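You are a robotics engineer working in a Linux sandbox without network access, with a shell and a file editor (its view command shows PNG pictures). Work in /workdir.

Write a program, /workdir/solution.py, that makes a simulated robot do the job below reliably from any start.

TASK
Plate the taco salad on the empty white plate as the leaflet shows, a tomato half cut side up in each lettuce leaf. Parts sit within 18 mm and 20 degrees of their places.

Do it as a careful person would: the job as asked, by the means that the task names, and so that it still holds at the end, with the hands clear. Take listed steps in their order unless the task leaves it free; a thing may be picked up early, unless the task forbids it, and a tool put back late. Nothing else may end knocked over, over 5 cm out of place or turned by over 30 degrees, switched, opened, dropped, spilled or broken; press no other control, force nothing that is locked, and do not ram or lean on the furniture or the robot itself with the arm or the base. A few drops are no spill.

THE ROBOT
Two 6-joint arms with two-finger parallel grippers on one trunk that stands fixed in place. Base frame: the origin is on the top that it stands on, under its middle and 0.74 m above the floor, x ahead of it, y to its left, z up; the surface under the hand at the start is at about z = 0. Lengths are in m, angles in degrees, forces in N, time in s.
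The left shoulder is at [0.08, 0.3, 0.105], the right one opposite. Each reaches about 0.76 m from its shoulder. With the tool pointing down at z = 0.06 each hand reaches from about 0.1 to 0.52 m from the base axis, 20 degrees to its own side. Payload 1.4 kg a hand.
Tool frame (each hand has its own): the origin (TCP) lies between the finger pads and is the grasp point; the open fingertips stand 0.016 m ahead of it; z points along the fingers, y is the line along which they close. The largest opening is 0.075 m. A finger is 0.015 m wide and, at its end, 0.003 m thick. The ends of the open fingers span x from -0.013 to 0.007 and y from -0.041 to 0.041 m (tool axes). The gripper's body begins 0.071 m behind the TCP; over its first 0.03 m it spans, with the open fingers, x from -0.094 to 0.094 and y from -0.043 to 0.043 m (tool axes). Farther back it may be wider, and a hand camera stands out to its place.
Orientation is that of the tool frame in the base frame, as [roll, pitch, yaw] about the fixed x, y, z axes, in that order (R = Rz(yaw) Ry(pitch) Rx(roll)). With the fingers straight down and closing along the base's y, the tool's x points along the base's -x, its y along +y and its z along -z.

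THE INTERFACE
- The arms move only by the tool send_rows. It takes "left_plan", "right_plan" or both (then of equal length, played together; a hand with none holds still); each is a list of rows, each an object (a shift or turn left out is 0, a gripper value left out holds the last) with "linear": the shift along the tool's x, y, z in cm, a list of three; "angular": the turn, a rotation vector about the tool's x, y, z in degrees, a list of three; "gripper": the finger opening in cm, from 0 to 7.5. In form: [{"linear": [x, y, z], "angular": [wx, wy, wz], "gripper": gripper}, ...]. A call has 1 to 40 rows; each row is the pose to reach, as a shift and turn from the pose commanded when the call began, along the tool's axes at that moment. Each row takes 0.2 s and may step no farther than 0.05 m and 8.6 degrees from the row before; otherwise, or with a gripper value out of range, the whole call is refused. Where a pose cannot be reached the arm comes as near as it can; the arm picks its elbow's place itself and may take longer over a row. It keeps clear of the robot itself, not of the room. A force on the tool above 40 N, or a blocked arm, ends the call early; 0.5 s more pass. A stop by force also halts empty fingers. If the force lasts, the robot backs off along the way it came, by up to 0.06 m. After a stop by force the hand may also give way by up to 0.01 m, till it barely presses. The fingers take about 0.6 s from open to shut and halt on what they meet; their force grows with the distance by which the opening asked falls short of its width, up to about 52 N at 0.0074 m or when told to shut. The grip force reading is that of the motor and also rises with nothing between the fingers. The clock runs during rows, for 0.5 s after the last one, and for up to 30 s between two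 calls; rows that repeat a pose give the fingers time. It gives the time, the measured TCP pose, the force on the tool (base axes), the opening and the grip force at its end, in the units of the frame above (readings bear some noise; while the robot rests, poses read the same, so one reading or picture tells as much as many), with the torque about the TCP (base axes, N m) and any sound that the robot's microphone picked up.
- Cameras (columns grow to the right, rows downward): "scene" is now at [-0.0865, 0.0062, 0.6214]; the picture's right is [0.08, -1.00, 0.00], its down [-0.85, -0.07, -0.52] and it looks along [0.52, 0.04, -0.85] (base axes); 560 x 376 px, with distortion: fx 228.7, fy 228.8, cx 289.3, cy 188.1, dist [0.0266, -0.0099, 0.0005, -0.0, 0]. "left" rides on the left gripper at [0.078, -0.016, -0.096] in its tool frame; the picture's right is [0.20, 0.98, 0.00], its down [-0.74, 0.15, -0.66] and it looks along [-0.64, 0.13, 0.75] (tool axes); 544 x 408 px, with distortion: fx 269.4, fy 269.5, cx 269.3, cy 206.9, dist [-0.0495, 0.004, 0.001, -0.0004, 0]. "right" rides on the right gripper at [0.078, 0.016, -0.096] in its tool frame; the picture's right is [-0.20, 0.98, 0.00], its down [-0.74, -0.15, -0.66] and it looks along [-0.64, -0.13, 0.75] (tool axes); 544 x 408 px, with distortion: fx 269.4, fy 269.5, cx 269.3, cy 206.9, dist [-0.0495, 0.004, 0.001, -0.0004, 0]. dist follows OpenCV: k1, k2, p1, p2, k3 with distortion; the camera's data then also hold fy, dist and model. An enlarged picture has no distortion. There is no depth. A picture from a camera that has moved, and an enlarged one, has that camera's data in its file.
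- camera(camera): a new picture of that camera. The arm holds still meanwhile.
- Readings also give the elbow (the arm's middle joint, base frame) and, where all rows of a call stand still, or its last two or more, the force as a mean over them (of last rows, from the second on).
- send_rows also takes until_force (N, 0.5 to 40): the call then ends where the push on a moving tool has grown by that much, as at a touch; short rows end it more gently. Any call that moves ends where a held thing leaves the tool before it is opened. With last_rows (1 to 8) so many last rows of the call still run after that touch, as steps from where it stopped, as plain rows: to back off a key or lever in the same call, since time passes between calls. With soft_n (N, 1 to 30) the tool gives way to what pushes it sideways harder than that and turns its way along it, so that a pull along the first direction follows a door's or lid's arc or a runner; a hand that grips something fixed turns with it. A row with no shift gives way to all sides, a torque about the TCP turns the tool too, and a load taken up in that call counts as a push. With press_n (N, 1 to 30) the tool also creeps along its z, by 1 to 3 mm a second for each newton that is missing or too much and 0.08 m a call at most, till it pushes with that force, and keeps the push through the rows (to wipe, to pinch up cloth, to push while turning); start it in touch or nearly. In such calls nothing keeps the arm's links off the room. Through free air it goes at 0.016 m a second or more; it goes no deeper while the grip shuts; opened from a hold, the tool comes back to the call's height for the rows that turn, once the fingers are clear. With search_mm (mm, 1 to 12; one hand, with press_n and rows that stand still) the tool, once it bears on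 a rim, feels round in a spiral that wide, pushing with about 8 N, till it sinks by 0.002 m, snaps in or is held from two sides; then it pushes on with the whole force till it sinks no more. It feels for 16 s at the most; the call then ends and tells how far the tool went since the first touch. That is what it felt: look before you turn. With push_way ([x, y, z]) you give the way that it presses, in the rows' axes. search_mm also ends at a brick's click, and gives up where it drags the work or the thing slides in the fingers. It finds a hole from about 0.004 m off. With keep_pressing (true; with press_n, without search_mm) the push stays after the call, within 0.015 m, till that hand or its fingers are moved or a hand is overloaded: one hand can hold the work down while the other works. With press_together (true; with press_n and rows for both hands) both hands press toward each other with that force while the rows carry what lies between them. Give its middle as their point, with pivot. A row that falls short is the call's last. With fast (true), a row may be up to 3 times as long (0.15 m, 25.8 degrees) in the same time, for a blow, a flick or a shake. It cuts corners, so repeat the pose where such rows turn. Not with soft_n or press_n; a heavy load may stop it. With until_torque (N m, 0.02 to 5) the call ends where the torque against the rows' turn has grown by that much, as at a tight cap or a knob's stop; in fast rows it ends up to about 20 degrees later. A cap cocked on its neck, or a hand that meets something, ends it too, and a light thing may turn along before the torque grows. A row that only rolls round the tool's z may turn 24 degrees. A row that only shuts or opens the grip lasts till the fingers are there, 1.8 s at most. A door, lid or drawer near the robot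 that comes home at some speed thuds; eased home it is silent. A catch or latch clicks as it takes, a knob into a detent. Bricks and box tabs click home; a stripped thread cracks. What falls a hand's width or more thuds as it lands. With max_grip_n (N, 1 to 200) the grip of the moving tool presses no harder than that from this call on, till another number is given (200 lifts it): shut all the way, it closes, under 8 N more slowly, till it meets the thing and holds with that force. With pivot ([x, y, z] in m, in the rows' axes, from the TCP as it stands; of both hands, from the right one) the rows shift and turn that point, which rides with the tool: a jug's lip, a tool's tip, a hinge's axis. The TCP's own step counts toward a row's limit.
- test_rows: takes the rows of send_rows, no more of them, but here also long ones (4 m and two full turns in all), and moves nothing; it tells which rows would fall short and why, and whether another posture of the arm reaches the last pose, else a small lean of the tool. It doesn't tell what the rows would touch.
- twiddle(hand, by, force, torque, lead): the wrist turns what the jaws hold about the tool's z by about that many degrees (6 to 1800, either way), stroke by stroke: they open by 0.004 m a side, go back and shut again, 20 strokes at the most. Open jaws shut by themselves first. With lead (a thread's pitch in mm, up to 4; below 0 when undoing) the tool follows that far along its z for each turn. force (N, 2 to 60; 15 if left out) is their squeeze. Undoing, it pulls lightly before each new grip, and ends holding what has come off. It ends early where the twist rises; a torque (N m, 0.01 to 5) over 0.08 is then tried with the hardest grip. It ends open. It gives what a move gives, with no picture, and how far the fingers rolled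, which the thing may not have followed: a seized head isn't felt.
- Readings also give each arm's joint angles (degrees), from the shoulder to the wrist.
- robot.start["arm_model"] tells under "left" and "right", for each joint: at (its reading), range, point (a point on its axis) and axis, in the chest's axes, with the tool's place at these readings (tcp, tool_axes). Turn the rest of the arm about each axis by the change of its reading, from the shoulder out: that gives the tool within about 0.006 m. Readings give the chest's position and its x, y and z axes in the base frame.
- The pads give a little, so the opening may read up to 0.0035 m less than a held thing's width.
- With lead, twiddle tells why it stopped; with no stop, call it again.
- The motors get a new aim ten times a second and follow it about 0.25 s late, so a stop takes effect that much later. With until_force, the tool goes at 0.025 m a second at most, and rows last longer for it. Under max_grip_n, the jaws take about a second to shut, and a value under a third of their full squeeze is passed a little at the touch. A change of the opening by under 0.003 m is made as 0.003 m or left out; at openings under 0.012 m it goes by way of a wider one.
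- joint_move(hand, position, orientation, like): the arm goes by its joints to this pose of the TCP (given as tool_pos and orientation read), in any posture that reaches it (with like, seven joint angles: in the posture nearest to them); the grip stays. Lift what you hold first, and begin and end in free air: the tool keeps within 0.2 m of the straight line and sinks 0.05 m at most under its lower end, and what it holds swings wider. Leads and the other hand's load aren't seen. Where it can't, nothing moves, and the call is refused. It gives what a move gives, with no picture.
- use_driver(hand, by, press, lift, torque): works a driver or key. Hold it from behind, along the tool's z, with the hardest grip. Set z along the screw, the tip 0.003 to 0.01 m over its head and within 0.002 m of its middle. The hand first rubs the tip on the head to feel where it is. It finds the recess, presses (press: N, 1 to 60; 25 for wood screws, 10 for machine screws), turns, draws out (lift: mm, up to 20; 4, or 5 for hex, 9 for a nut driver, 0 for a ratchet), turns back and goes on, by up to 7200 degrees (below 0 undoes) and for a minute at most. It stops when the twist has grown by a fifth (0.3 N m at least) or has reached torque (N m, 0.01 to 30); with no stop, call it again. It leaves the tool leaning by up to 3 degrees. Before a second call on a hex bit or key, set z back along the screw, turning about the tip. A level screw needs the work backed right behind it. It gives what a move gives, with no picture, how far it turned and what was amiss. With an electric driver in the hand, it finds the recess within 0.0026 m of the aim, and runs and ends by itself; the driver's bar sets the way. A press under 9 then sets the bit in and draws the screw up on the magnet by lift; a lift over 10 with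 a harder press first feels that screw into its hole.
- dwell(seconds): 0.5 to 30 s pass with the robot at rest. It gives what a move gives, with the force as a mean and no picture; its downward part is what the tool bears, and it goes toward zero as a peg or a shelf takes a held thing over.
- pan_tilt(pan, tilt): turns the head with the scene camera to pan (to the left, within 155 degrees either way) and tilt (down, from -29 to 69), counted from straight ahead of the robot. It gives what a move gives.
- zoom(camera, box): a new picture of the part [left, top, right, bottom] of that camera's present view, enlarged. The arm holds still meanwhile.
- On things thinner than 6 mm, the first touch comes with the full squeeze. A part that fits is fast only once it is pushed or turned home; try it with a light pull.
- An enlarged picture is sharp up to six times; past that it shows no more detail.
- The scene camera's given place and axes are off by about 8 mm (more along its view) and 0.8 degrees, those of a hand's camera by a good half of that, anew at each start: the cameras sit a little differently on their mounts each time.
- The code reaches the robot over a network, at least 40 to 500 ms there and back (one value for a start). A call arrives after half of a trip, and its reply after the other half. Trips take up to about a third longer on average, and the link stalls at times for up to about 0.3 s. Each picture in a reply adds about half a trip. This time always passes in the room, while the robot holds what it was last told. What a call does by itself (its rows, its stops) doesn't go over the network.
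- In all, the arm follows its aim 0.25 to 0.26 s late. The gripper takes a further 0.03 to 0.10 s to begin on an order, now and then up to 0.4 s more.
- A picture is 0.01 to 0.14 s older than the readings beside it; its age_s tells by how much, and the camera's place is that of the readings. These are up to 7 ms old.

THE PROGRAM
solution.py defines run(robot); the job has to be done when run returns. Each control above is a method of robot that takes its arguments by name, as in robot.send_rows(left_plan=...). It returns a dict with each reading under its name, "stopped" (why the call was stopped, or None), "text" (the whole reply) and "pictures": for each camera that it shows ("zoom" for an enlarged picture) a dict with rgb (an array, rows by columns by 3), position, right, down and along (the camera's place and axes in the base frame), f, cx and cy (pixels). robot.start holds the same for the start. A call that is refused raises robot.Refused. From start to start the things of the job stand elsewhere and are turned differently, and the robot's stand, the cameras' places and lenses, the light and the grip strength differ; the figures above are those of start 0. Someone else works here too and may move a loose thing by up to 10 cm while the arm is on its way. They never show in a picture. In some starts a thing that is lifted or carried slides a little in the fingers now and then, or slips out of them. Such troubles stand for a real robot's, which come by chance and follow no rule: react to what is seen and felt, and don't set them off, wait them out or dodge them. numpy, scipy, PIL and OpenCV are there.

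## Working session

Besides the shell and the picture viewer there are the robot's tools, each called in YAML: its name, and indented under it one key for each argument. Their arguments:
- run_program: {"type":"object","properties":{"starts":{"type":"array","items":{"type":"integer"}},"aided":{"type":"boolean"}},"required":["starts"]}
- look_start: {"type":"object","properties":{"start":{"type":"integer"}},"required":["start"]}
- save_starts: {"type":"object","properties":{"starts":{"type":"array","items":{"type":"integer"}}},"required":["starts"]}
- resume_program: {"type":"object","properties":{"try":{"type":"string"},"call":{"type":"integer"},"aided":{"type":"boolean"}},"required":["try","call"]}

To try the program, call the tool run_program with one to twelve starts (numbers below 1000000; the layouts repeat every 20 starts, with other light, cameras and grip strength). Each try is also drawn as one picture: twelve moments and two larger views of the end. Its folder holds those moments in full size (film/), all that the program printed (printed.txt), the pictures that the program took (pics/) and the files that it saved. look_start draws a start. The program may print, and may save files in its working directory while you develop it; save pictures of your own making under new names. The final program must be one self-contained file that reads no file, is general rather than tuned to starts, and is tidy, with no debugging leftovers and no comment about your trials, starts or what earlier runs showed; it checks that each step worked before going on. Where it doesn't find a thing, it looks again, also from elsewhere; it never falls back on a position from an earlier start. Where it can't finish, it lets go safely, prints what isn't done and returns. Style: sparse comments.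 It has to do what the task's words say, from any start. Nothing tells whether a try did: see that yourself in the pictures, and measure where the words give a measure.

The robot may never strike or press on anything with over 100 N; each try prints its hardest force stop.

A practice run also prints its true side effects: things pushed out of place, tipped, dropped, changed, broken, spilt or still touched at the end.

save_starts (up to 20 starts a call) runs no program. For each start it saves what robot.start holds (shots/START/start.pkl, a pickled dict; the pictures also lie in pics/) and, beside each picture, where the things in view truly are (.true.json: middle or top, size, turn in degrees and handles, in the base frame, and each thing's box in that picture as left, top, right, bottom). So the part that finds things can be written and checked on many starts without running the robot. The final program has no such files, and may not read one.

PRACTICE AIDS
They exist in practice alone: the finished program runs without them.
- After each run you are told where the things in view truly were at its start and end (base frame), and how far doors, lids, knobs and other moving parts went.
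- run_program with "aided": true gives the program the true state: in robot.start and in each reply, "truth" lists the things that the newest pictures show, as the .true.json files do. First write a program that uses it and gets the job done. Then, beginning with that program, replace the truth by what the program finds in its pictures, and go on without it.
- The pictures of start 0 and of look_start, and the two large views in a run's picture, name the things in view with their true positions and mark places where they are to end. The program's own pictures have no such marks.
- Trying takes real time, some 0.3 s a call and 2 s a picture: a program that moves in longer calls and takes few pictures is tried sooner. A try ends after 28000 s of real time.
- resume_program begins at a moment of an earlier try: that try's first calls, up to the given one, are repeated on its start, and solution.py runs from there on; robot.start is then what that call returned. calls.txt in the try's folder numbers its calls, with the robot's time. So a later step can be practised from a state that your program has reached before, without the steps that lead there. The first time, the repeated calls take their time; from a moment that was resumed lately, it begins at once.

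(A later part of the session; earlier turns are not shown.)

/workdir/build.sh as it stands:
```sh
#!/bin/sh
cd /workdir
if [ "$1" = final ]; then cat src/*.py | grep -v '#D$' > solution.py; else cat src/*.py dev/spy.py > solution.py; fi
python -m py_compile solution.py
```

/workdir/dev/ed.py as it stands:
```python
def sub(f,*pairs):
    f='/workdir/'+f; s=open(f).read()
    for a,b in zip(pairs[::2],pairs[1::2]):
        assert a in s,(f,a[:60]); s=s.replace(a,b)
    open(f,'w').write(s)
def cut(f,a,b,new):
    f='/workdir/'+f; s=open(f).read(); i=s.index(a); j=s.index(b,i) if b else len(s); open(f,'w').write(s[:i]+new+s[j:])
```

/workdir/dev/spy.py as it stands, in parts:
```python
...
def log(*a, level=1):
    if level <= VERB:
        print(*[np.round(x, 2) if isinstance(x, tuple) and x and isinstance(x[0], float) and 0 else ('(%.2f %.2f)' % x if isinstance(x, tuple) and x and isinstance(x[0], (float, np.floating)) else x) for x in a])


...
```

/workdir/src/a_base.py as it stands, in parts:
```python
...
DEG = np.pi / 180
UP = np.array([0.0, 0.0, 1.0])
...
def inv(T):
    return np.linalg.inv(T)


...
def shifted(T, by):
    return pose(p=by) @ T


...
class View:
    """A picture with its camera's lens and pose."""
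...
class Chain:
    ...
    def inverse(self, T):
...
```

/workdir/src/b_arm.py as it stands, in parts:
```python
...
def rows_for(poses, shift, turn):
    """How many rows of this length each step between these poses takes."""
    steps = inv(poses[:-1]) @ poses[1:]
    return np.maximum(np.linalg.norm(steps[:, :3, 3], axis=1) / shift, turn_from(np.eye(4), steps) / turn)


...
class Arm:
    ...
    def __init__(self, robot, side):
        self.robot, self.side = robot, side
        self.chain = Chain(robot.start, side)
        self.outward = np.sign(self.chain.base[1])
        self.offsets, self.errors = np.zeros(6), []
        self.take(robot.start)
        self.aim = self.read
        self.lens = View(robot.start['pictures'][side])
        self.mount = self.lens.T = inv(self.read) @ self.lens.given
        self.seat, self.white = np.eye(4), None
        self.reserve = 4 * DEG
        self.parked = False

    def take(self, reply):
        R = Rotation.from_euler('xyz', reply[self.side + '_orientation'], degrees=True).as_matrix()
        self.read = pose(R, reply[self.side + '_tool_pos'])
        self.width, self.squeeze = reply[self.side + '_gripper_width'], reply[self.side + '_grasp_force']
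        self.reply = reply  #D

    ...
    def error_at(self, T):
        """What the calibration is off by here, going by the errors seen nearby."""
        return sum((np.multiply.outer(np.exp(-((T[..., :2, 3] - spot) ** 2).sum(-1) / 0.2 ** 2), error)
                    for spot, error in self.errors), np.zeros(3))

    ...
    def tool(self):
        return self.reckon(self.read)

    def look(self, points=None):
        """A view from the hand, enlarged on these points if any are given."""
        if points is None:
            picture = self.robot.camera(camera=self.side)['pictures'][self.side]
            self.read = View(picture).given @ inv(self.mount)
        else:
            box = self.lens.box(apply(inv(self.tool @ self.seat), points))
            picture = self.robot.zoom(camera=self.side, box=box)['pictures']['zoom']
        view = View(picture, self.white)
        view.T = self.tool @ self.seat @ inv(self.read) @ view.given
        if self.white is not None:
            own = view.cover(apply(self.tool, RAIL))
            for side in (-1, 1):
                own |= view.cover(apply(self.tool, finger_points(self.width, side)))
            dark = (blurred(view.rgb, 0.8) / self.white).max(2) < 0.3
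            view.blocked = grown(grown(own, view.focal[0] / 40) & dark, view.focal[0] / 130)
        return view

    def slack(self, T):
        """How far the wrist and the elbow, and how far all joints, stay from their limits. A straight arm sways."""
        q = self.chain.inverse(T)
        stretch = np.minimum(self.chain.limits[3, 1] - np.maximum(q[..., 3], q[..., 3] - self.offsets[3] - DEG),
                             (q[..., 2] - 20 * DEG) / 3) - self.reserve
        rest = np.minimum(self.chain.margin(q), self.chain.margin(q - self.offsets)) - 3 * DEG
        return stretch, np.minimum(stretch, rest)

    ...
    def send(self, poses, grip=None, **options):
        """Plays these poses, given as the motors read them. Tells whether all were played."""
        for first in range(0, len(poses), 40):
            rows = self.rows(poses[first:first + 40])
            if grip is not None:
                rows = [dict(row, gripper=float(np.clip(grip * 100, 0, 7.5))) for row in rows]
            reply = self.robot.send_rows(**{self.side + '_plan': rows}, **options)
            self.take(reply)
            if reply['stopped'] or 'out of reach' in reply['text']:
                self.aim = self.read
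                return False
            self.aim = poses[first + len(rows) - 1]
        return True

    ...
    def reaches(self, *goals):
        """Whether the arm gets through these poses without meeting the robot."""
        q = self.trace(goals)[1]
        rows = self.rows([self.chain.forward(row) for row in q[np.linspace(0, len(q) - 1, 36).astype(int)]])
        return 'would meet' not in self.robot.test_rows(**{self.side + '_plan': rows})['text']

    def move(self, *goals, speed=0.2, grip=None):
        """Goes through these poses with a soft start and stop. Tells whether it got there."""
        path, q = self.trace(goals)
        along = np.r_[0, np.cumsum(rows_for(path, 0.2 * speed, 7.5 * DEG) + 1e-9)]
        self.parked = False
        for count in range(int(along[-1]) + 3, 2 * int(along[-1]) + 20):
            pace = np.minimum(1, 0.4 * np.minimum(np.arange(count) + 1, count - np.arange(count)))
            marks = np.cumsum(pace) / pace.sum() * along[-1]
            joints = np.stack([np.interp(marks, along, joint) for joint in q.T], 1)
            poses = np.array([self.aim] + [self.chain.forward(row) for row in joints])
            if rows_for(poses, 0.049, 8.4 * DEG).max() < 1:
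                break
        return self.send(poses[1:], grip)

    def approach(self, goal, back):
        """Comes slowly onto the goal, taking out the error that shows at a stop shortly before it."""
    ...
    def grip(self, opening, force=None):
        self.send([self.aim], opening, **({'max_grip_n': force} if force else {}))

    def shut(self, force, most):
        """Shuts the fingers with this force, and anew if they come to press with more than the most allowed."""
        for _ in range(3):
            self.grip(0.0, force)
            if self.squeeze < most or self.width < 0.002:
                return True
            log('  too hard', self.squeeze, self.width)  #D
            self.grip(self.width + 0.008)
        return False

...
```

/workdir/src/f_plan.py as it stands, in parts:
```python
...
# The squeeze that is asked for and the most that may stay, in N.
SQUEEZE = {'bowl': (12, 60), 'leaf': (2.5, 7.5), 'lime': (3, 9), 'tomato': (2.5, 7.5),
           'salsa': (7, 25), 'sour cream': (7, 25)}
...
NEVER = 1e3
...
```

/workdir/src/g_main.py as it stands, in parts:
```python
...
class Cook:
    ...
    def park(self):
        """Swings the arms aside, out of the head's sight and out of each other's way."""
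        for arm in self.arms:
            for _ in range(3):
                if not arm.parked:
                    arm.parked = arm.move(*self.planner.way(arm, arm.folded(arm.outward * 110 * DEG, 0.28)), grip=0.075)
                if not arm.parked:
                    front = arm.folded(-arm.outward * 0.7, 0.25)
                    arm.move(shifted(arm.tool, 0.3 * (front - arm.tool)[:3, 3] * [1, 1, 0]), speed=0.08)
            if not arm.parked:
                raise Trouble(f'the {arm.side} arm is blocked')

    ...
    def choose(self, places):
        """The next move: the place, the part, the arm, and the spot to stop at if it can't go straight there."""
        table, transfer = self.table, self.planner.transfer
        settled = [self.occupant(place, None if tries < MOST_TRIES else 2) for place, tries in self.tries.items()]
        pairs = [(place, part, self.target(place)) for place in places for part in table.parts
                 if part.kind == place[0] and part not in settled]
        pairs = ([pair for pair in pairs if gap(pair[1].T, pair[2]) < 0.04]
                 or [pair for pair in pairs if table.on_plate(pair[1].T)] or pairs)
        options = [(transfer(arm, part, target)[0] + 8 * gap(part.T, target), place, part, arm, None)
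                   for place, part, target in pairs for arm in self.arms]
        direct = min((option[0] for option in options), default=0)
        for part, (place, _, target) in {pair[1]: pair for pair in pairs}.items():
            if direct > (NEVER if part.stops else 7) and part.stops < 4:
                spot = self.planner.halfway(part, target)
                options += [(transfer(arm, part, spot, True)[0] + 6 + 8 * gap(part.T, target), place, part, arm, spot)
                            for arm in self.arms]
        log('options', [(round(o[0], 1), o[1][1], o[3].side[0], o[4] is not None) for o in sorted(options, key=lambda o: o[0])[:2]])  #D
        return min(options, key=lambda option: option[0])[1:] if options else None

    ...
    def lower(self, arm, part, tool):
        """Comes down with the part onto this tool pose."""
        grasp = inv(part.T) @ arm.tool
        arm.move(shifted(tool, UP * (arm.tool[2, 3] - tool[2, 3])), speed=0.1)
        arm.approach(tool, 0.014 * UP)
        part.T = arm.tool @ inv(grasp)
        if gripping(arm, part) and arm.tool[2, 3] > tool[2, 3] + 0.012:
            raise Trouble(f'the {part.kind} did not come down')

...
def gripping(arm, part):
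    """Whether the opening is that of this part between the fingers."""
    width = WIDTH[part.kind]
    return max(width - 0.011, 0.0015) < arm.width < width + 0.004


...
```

```bash
cd /workdir/dev && python - <<'E'
from ed import *
sub('src/b_arm.py',
"            self.read = View(picture).given @ inv(self.mount)\n","",
"""    def look(self, points=None):
        \"\"\"A view from the hand, enlarged on these points if any are given.\"\"\"
""","""    def settle(self):
        \"\"\"Waits till the arm has stopped swaying.\"\"\"
        for _ in range(5):
            before = self.read
            self.take(self.robot.dwell(seconds=0.5))
            if np.linalg.norm((self.read - before)[:3, 3]) < 0.0015:
                return

    def look(self, points=None):
        \"\"\"A view from the hand, enlarged on these points if any are given.\"\"\"
        self.settle()
""",
"""        q = self.chain.inverse(T)
        stretch""","""        q = self.chain.inverse(shifted(T, -self.error_at(T)))
        stretch""",
"""        along = np.r_[0, np.cumsum(rows_for(path, 0.2 * speed, 7.5 * DEG) + 1e-9)]
""","""        elbow = np.abs(np.diff(q[:, 2])) / np.sin(q[1:, 2].clip(0.3, np.pi / 2)) / (0.8 * speed)
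        along = np.r_[0, np.cumsum(np.maximum(rows_for(path, 0.2 * speed, 7.5 * DEG), elbow) + 1e-9)]
""",
"np.minimum(1, 0.4 * np.minimum(np.arange(count) + 1, count - np.arange(count)))","np.minimum(1, np.minimum(0.4 * (np.arange(count) + 1), 0.25 * (count - np.arange(count))))",
"""            return False
        miss = self.tool""","""            return False
        self.settle()
        miss = self.tool""",
"""                self.aim = self.read
""","""                log('  SHORT', [line for line in reply['text'].split('\\n') if 'out of reach' in line])  #D
                self.aim = self.read
""",
"return 'would meet' not in","return 'fall short' not in",
"""        for _ in range(3):
            self.grip(0.0, force)""","""        for wider in (0.007, 0.0105, 0.014, 0.008):
            self.grip(0.0, force)""",
"self.grip(self.width + 0.008)","self.grip(self.width + wider)")
sub('src/f_plan.py',"'leaf': (2.5, 7.5), 'lime': (3, 9), 'tomato': (2.5, 7.5)","'leaf': (2.5, 12), 'lime': (3, 12), 'tomato': (2.5, 12)")
sub('src/g_main.py',"(NEVER if part.stops else 7)","(NEVER if part.stops else 6)","[0] + 6 + 8 *","[0] + 4.5 + 8 *",
"""        arm.approach(tool, 0.014 * UP)
""","""        if not arm.approach(tool, 0.014 * UP) and gripping(arm, part) and arm.tool[2, 3] > tool[2, 3] + 0.006:
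            arm.approach(tool, 0.014 * UP)
""")
E
cd .. && ./build.sh
```

```text
(no output)
```

run_program:
  starts: [7,34,12,13,17,19]
  aided: true

```text
start 7: the program ran to its end; ended at 1013 s after 496 calls; force stops 0; side effects: taco leaf2 broken; picture: runs/046_start7/film.png
truly, at the start (base frame, m): serving plate middle [0.341, 0.055, 0.012], turned -85.0 degrees; filled tortilla bowl middle [0.444, 0.404, 0.034], turned 55.0 degrees; salsa pot middle [0.171, 0.352, 0.015], turned -179.0 degrees; sour cream pot middle [0.246, 0.298, 0.022], turned 31.0 degrees; lettuce leaf middle [0.201, -0.167, 0.014], turned 138.0 degrees; vine tomato half middle [0.488, -0.364, 0.008], turned 77.0 degrees; lettuce leaf middle [0.312, -0.183, 0.018], turned 140.0 degrees; vine tomato half middle [0.378, -0.326, 0.015], turned 93.0 degrees; lettuce leaf middle [0.474, -0.245, 0.018], turned -156.0 degrees; vine tomato half middle [0.367, -0.273, 0.015], turned -90.0 degrees; lime wedge middle [0.313, -0.303, 0.019], turned -90.0 degrees; lime wedge middle [0.258, -0.303, 0.019], turned -84.0 degrees; prep board middle [0.36, 0.329, 0.004], turned -91.0 degrees; prep board middle [0.351, -0.243, 0.004], turned -90.0 degrees; checked tea towel middle [0.367, 0.585, 0.024], its own corners [[0.404, 0.534, 0.001], [0.246, 0.602, 0.001], [0.293, 0.518, 0.001], [0.553, 0.649, 0.001]], 17% lying open; plating leaflet middle [0.627, 0.04, 0.133], turned -93.0 degrees
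truly, at the end (base frame, m): serving plate middle [0.341, 0.055, 0.012], turned -85.0 degrees; filled tortilla bowl middle [0.342, 0.062, 0.033], turned -96.0 degrees; salsa pot middle [0.258, 0.089, 0.021], turned -50.0 degrees; sour cream pot middle [0.292, 0.015, 0.028], turned 156.0 degrees; lettuce leaf middle [0.435, 0.06, 0.017], turned 93.0 degrees; vine tomato half middle [0.37, 0.151, 0.017], turned 169.0 degrees; lettuce leaf middle [0.382, -0.026, 0.017], turned 24.0 degrees; vine tomato half middle [0.439, 0.059, 0.018], turned 136.0 degrees; lettuce leaf middle [0.372, 0.149, 0.017], turned -21.0 degrees; vine tomato half middle [0.386, -0.024, 0.017], turned 129.0 degrees; lime wedge middle [0.299, 0.136, 0.018], turned 28.0 degrees; lime wedge middle [0.305, -0.026, 0.018], turned 162.0 degrees; checked tea towel middle [0.367, 0.585, 0.024], its own corners [[0.404, 0.534, 0.001], [0.246, 0.602, 0.001], [0.293, 0.518, 0.001], [0.553, 0.649, 0.001]], 17% lying open
Not done: sour cream at -156 degrees
FINAL tries {('sour cream', -156): 5.0} cpu 51
SCORE bow7/-6 lea6/3 lea10/1 lea8/2 tom8t11 tom13 tom12 sou34t88 sal3 lim4/3 lim3/7

start 34: the program ran to its end; ended at 677 s after 440 calls; force stops 0; side effects: none; picture: runs/046_start34/film.png
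truly, at the start (base frame, m): serving plate middle [0.39, 0.113, 0.012], turned -138.0 degrees; filled tortilla bowl middle [0.66, 0.354, 0.034], turned -158.0 degrees; salsa pot middle [0.406, 0.377, 0.015], turned 48.0 degrees; sour cream pot middle [0.537, 0.289, 0.022], turned -126.0 degrees; lettuce leaf middle [0.169, 0.037, 0.018], turned 164.0 degrees; vine tomato half middle [0.044, -0.144, 0.01], turned -50.0 degrees; lettuce leaf middle [0.194, -0.087, 0.018], turned 135.0 degrees; vine tomato half middle [0.201, -0.277, 0.01], turned -179.0 degrees; lettuce leaf middle [0.296, -0.136, 0.018], turned -23.0 degrees; vine tomato half middle [0.17, -0.134, 0.015], turned -135.0 degrees; lime wedge middle [0.11, -0.117, 0.019], turned -135.0 degrees; lime wedge middle [0.072, -0.078, 0.019], turned -129.0 degrees; prep board middle [0.606, 0.291, 0.004], turned -142.0 degrees; prep board middle [0.18, -0.103, 0.004], turned -135.0 degrees; plating leaflet middle [0.584, -0.093, 0.133], turned -135.0 degrees; checked tea towel middle [0.78, 0.472, 0.024], its own corners [[0.769, 0.411, 0.001], [0.706, 0.57, 0.001], [0.679, 0.478, 0.001], [0.956, 0.386, 0.001]], 17% lying open
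truly, at the end (base frame, m): serving plate middle [0.39, 0.113, 0.012], turned -138.0 degrees; filled tortilla bowl middle [0.392, 0.112, 0.033], turned -134.0 degrees; salsa pot middle [0.355, 0.198, 0.021], turned -42.0 degrees; sour cream pot middle [0.301, 0.146, 0.021], turned 121.0 degrees; lettuce leaf middle [0.46, 0.048, 0.017], turned 46.0 degrees; vine tomato half middle [0.05, -0.149, 0.011], turned -70.0 degrees; lettuce leaf middle [0.476, 0.154, 0.017], turned 116.0 degrees; vine tomato half middle [0.462, 0.052, 0.017], turned -145.0 degrees; lettuce leaf middle [0.352, 0.028, 0.017], turned 157.0 degrees; vine tomato half middle [0.356, 0.025, 0.017], turned -78.0 degrees; lime wedge middle [0.308, 0.08, 0.018], turned 116.0 degrees; lime wedge middle [0.421, 0.198, 0.018], turned -15.0 degrees
the fingers missed the tomato; looking again
no grasp on the tomato is in reach; looking again
no grasp on the tomato is in reach; looking again
no grasp on the tomato is in reach; looking again
no grasp on the tomato is in reach; looking again
no grasp on the tomato is in reach; looking again
no grasp on the tomato is in reach; looking again
no grasp on the tomato is in reach; looking again
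no grasp on the tomato is in reach; looking again
no grasp on the tomato is in reach; looking again
no grasp on the tomato is in reach; looking again
no grasp on the tomato is in reach; looking again
no grasp on the tomato is in reach; looking again
no grasp on the tomato is in reach; looking again
no grasp on the tomato is in reach; looking again
Not done: tomato at 68 degrees
FINAL tries {('tomato', 0): 2.4, ('tomato', 68): 5.0} cpu 66
SCORE bow2/1 lea6/1 lea6/3 lea3/0 tom8 tom97 tom5 sou4 sal2 lim1/5 lim4/6

start 12: the program ran to its end; ended at 668 s after 350 calls; force stops 0; side effects: taco shell broken; picture: runs/046_start12/film.png
truly, at the start (base frame, m): serving plate middle [0.344, 0.01, 0.012], turned -92.0 degrees; filled tortilla bowl middle [0.493, 0.336, 0.033], turned 88.0 degrees; salsa pot middle [0.311, 0.32, 0.022], turned -52.0 degrees; sour cream pot middle [0.302, 0.226, 0.022], turned 43.0 degrees; lettuce leaf middle [0.24, -0.22, 0.018], turned 163.0 degrees; vine tomato half middle [0.476, -0.385, 0.015], turned 121.0 degrees; lettuce leaf middle [0.35, -0.24, 0.018], turned -91.0 degrees; vine tomato half middle [0.405, -0.42, 0.01], turned 15.0 degrees; lettuce leaf middle [0.46, -0.207, 0.018], turned 126.0 degrees; vine tomato half middle [0.336, -0.417, 0.011], turned 8.0 degrees; lime wedge middle [0.311, -0.355, 0.019], turned -90.0 degrees; lime wedge middle [0.256, -0.355, 0.019], turned -84.0 degrees; prep board middle [0.354, 0.281, 0.004], turned -92.0 degrees; prep board middle [0.35, -0.295, 0.004], turned -90.0 degrees; checked tea towel middle [0.367, 0.535, 0.024], its own corners [[0.404, 0.484, 0.001], [0.246, 0.552, 0.001], [0.293, 0.468, 0.001], [0.553, 0.599, 0.001]], 17% lying open; plating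 leaflet middle [0.625, 0.0, 0.133], turned -90.0 degrees
truly, at the end (base frame, m): serving plate middle [0.344, 0.01, 0.012], turned -92.0 degrees; filled tortilla bowl middle [0.335, 0.008, 0.034], turned -91.0 degrees; salsa pot middle [0.257, 0.05, 0.021], turned -109.0 degrees; sour cream pot middle [0.263, -0.028, 0.021], turned -144.0 degrees; lettuce leaf middle [0.378, 0.098, 0.017], turned -23.0 degrees; vine tomato half middle [0.38, -0.07, 0.017], turned 39.0 degrees; lettuce leaf middle [0.432, 0.013, 0.017], turned -89.0 degrees; vine tomato half middle [0.431, 0.012, 0.017], turned 109.0 degrees; lettuce leaf middle [0.379, -0.072, 0.017], turned 24.0 degrees; vine tomato half middle [0.376, 0.097, 0.017], turned 170.0 degrees; lime wedge middle [0.305, 0.092, 0.018], turned 26.0 degrees; lime wedge middle [0.307, -0.072, 0.018], turned 159.0 degrees; checked tea towel middle [0.367, 0.535, 0.024], its own corners [[0.404, 0.484, 0.001], [0.246, 0.552, 0.001], [0.293, 0.468, 0.001], [0.553, 0.599, 0.001]], 17% lying open
The taco salad is plated.
FINAL tries {} cpu 46
SCORE bow9/-1 lea4/1 lea4/-1 lea3/2 tom4 tom3 tom5 sou2 sal5 lim1/1 lim2/4

start 13: the program ran to its end; ended at 762 s after 560 calls; force stops 0; side effects: none; picture: runs/046_start13/film.png
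truly, at the start (base frame, m): serving plate middle [0.286, 0.154, 0.012], turned -92.0 degrees; filled tortilla bowl middle [0.443, 0.448, 0.033], turned -85.0 degrees; salsa pot middle [0.198, 0.358, 0.022], turned 83.0 degrees; sour cream pot middle [0.262, 0.369, 0.022], turned -84.0 degrees; lettuce leaf middle [0.174, -0.079, 0.018], turned 151.0 degrees; vine tomato half middle [0.414, -0.194, 0.015], turned 105.0 degrees; lettuce leaf middle [0.3, -0.09, 0.018], turned -91.0 degrees; vine tomato half middle [0.404, -0.252, 0.015], turned 6.0 degrees; lettuce leaf middle [0.33, -0.266, 0.016], turned 106.0 degrees; vine tomato half middle [0.315, -0.175, 0.015], turned -90.0 degrees; lime wedge middle [0.261, -0.205, 0.019], turned -90.0 degrees; lime wedge middle [0.206, -0.205, 0.019], turned -84.0 degrees; prep board middle [0.305, 0.418, 0.004], turned -90.0 degrees; prep board middle [0.3, -0.145, 0.004], turned -90.0 degrees; plating leaflet middle [0.565, 0.116, 0.133], turned -93.0 degrees; checked tea towel middle [0.317, 0.685, 0.024], its own corners [[0.354, 0.634, 0.001], [0.196, 0.702, 0.001], [0.243, 0.618, 0.001], [0.503, 0.749, 0.001]], 17% lying open
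truly, at the end (base frame, m): serving plate middle [0.286, 0.154, 0.012], turned -92.0 degrees; filled tortilla bowl middle [0.29, 0.154, 0.033], turned -86.0 degrees; salsa pot middle [0.197, 0.185, 0.021], turned 122.0 degrees; sour cream pot middle [0.205, 0.11, 0.021], turned 101.0 degrees; lettuce leaf middle [0.378, 0.163, 0.017], turned 97.0 degrees; vine tomato half middle [0.38, 0.157, 0.017], turned -158.0 degrees; lettuce leaf middle [0.331, 0.071, 0.017], turned -151.0 degrees; vine tomato half middle [0.314, 0.244, 0.017], turned 15.0 degrees; lettuce leaf middle [0.319, 0.242, 0.017], turned 162.0 degrees; vine tomato half middle [0.33, 0.07, 0.017], turned -60.0 degrees; lime wedge middle [0.253, 0.067, 0.018], turned 160.0 degrees; lime wedge middle [0.241, 0.235, 0.018], turned 21.0 degrees; checked tea towel middle [0.317, 0.685, 0.024], its own corners [[0.354, 0.634, 0.001], [0.196, 0.702, 0.001], [0.243, 0.618, 0.001], [0.503, 0.749, 0.001]], 17% lying open; prep board middle [0.305, 0.418, 0.004], turned -90.0 degrees
  STOP 225 stopped in row 5 (left hand): the held thing left the tool; the commanded pose is now the measured one
the leaf slipped; looking again
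the leaf is not where it was; looking again
The taco salad is plated.
FINAL tries {('leaf', 0): 4.4, ('leaf', 68): 2.2} cpu 64
SCORE bow4/4 lea9/7 lea4/4 lea11/7 tom4 tom8 tom10 sou7 sal8 lim7/-4 lim7/5

start 17: the program ran to its end; ended at 763 s after 434 calls; force stops 0; side effects: none; picture: runs/046_start17/film.png
truly, at the start (base frame, m): serving plate middle [0.351, 0.103, 0.012], turned -89.0 degrees; filled tortilla bowl middle [0.416, 0.478, 0.033], turned -74.0 degrees; salsa pot middle [0.166, 0.307, 0.015], turned 120.0 degrees; sour cream pot middle [0.246, 0.312, 0.022], turned 126.0 degrees; lettuce leaf middle [0.244, -0.091, 0.018], turned 4.0 degrees; vine tomato half middle [0.357, -0.294, 0.015], turned 80.0 degrees; lettuce leaf middle [0.35, -0.14, 0.018], turned -91.0 degrees; vine tomato half middle [0.476, -0.266, 0.015], turned -135.0 degrees; lettuce leaf middle [0.447, -0.14, 0.018], turned 175.0 degrees; vine tomato half middle [0.417, -0.268, 0.015], turned -71.0 degrees; lime wedge middle [0.311, -0.255, 0.019], turned -90.0 degrees; lime wedge middle [0.256, -0.255, 0.019], turned -84.0 degrees; prep board middle [0.35, 0.375, 0.004], turned -90.0 degrees; prep board middle [0.35, -0.195, 0.004], turned -90.0 degrees; plating leaflet middle [0.614, 0.097, 0.133], turned -90.0 degrees; checked tea towel middle [0.367, 0.635, 0.024], its own corners [[0.404, 0.584, 0.001], [0.246, 0.652, 0.001], [0.293, 0.568, 0.001], [0.553, 0.699, 0.001]], 17% lying open
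truly, at the end (base frame, m): serving plate middle [0.351, 0.103, 0.012], turned -89.0 degrees; filled tortilla bowl middle [0.348, 0.11, 0.033], turned -97.0 degrees; salsa pot middle [0.269, 0.139, 0.021], turned -99.0 degrees; sour cream pot middle [0.267, 0.065, 0.021], turned -122.0 degrees; lettuce leaf middle [0.445, 0.101, 0.017], turned -84.0 degrees; vine tomato half middle [0.383, 0.189, 0.017], turned 164.0 degrees; lettuce leaf middle [0.381, 0.019, 0.017], turned -160.0 degrees; vine tomato half middle [0.448, 0.101, 0.017], turned -159.0 degrees; lettuce leaf middle [0.384, 0.192, 0.017], turned 155.0 degrees; vine tomato half middle [0.376, 0.016, 0.017], turned 142.0 degrees; lime wedge middle [0.308, 0.015, 0.018], turned 154.0 degrees; lime wedge middle [0.31, 0.189, 0.018], turned 26.0 degrees; checked tea towel middle [0.367, 0.635, 0.024], its own corners [[0.404, 0.584, 0.001], [0.246, 0.652, 0.001], [0.293, 0.568, 0.001], [0.553, 0.699, 0.001]], 17% lying open; prep board middle [0.35, 0.375, 0.004], turned -90.0 degrees
the tomato is not where it was; looking again
  STOP 244 stopped in row 14 (right hand): the held thing left the tool; the commanded pose is now the measured one
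the tomato slipped; looking again
The taco salad is plated.
FINAL tries {('tomato', 0): 1.4} cpu 51
SCORE bow8/-7 lea4/6 lea5/-3 lea4/-2 tom6 tom3 tom9 sou1 sal2 lim4/1 lim7/-1

start 19: the program ran to its end; ended at 650 s after 399 calls; force stops 0; side effects: none; picture: runs/046_start19/film.png
truly, at the start (base frame, m): serving plate middle [0.272, 0.004, 0.012], turned -88.0 degrees; filled tortilla bowl middle [0.371, 0.349, 0.034], turned 101.0 degrees; salsa pot middle [0.246, 0.296, 0.022], turned 62.0 degrees; sour cream pot middle [0.236, 0.214, 0.022], turned -49.0 degrees; lettuce leaf middle [0.2, -0.284, 0.018], turned 23.0 degrees; vine tomato half middle [0.375, -0.334, 0.015], turned 5.0 degrees; lettuce leaf middle [0.302, -0.243, 0.018], turned -91.0 degrees; vine tomato half middle [0.4, -0.387, 0.015], turned 173.0 degrees; lettuce leaf middle [0.385, -0.244, 0.018], turned -96.0 degrees; vine tomato half middle [0.312, -0.397, 0.015], turned -84.0 degrees; lime wedge middle [0.263, -0.358, 0.019], turned -90.0 degrees; lime wedge middle [0.208, -0.358, 0.019], turned -84.0 degrees; prep board middle [0.296, 0.282, 0.004], turned -93.0 degrees; prep board middle [0.302, -0.298, 0.004], turned -90.0 degrees; checked tea towel middle [0.317, 0.535, 0.024], its own corners [[0.354, 0.484, 0.001], [0.196, 0.552, 0.001], [0.243, 0.468, 0.001], [0.503, 0.599, 0.001]], 17% lying open; plating leaflet middle [0.548, -0.007, 0.133], turned -89.0 degrees
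truly, at the end (base frame, m): serving plate middle [0.272, 0.004, 0.012], turned -88.0 degrees; filled tortilla bowl middle [0.273, 0.004, 0.033], turned -91.0 degrees; salsa pot middle [0.189, 0.042, 0.021], turned -160.0 degrees; sour cream pot middle [0.186, -0.031, 0.021], turned 97.0 degrees; lettuce leaf middle [0.364, 0.001, 0.017], turned 91.0 degrees; vine tomato half middle [0.304, -0.083, 0.017], turned 52.0 degrees; lettuce leaf middle [0.31, 0.094, 0.017], turned 157.0 degrees; vine tomato half middle [0.367, 0.001, 0.017], turned 153.0 degrees; lettuce leaf middle [0.306, -0.082, 0.017], turned -161.0 degrees; vine tomato half middle [0.313, 0.095, 0.017], turned -51.0 degrees; lime wedge middle [0.237, 0.091, 0.018], turned 23.0 degrees; lime wedge middle [0.231, -0.079, 0.018], turned 154.0 degrees; checked tea towel middle [0.317, 0.535, 0.024], its own corners [[0.354, 0.484, 0.001], [0.196, 0.552, 0.001], [0.243, 0.468, 0.001], [0.503, 0.599, 0.001]], 17% lying open; prep board middle [0.296, 0.282, 0.004], turned -93.0 degrees
the fingers missed the leaf; looking again
The taco salad is plated.
FINAL tries {('leaf', -68): 2.0} cpu 46
SCORE bow1/-1 lea3/1 lea7/-1 lea2/-3 tom5 tom10 tom3 sou4 sal1 lim6/-2 lim3/-1
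```

```bash
cd /workdir; ls; ls runs | tail -20; wc -l src/*.py; cat build.sh; cat dev/tr.sh
```

```text
__pycache__
build.sh
dev
pics
runs
shots
solution.py
src
start0
034_start14
035_start14
036_start14
037_start14
038_start14
039_start14
040_start14
041_start14
042_start1
043_start14
044_start14
044_start6
044_start7
045_start7
046_start12
046_start13
046_start17
046_start19
046_start34
046_start7
  210 src/a_base.py
  232 src/b_arm.py
  238 src/c_vision.py
  155 src/d_calib.py
  213 src/e_table.py
  193 src/f_plan.py
  364 src/g_main.py
 1605 total
#!/bin/sh
cd /workdir
if [ "$1" = final ]; then cat src/*.py | grep -v '#D$' > solution.py; else cat src/*.py dev/spy.py > solution.py; fi
python -m py_compile solution.py
#!/bin/sh
# tr.sh RUN [before] : log lines ahead of each trouble
grep -B${2:-5} "looking again\|STOP\|too hard" /workdir/runs/$1/log.txt | grep -v "^options" | sed -e 's/  */ /g' -e 's/\[ /[/g' | cut -c1-135
```

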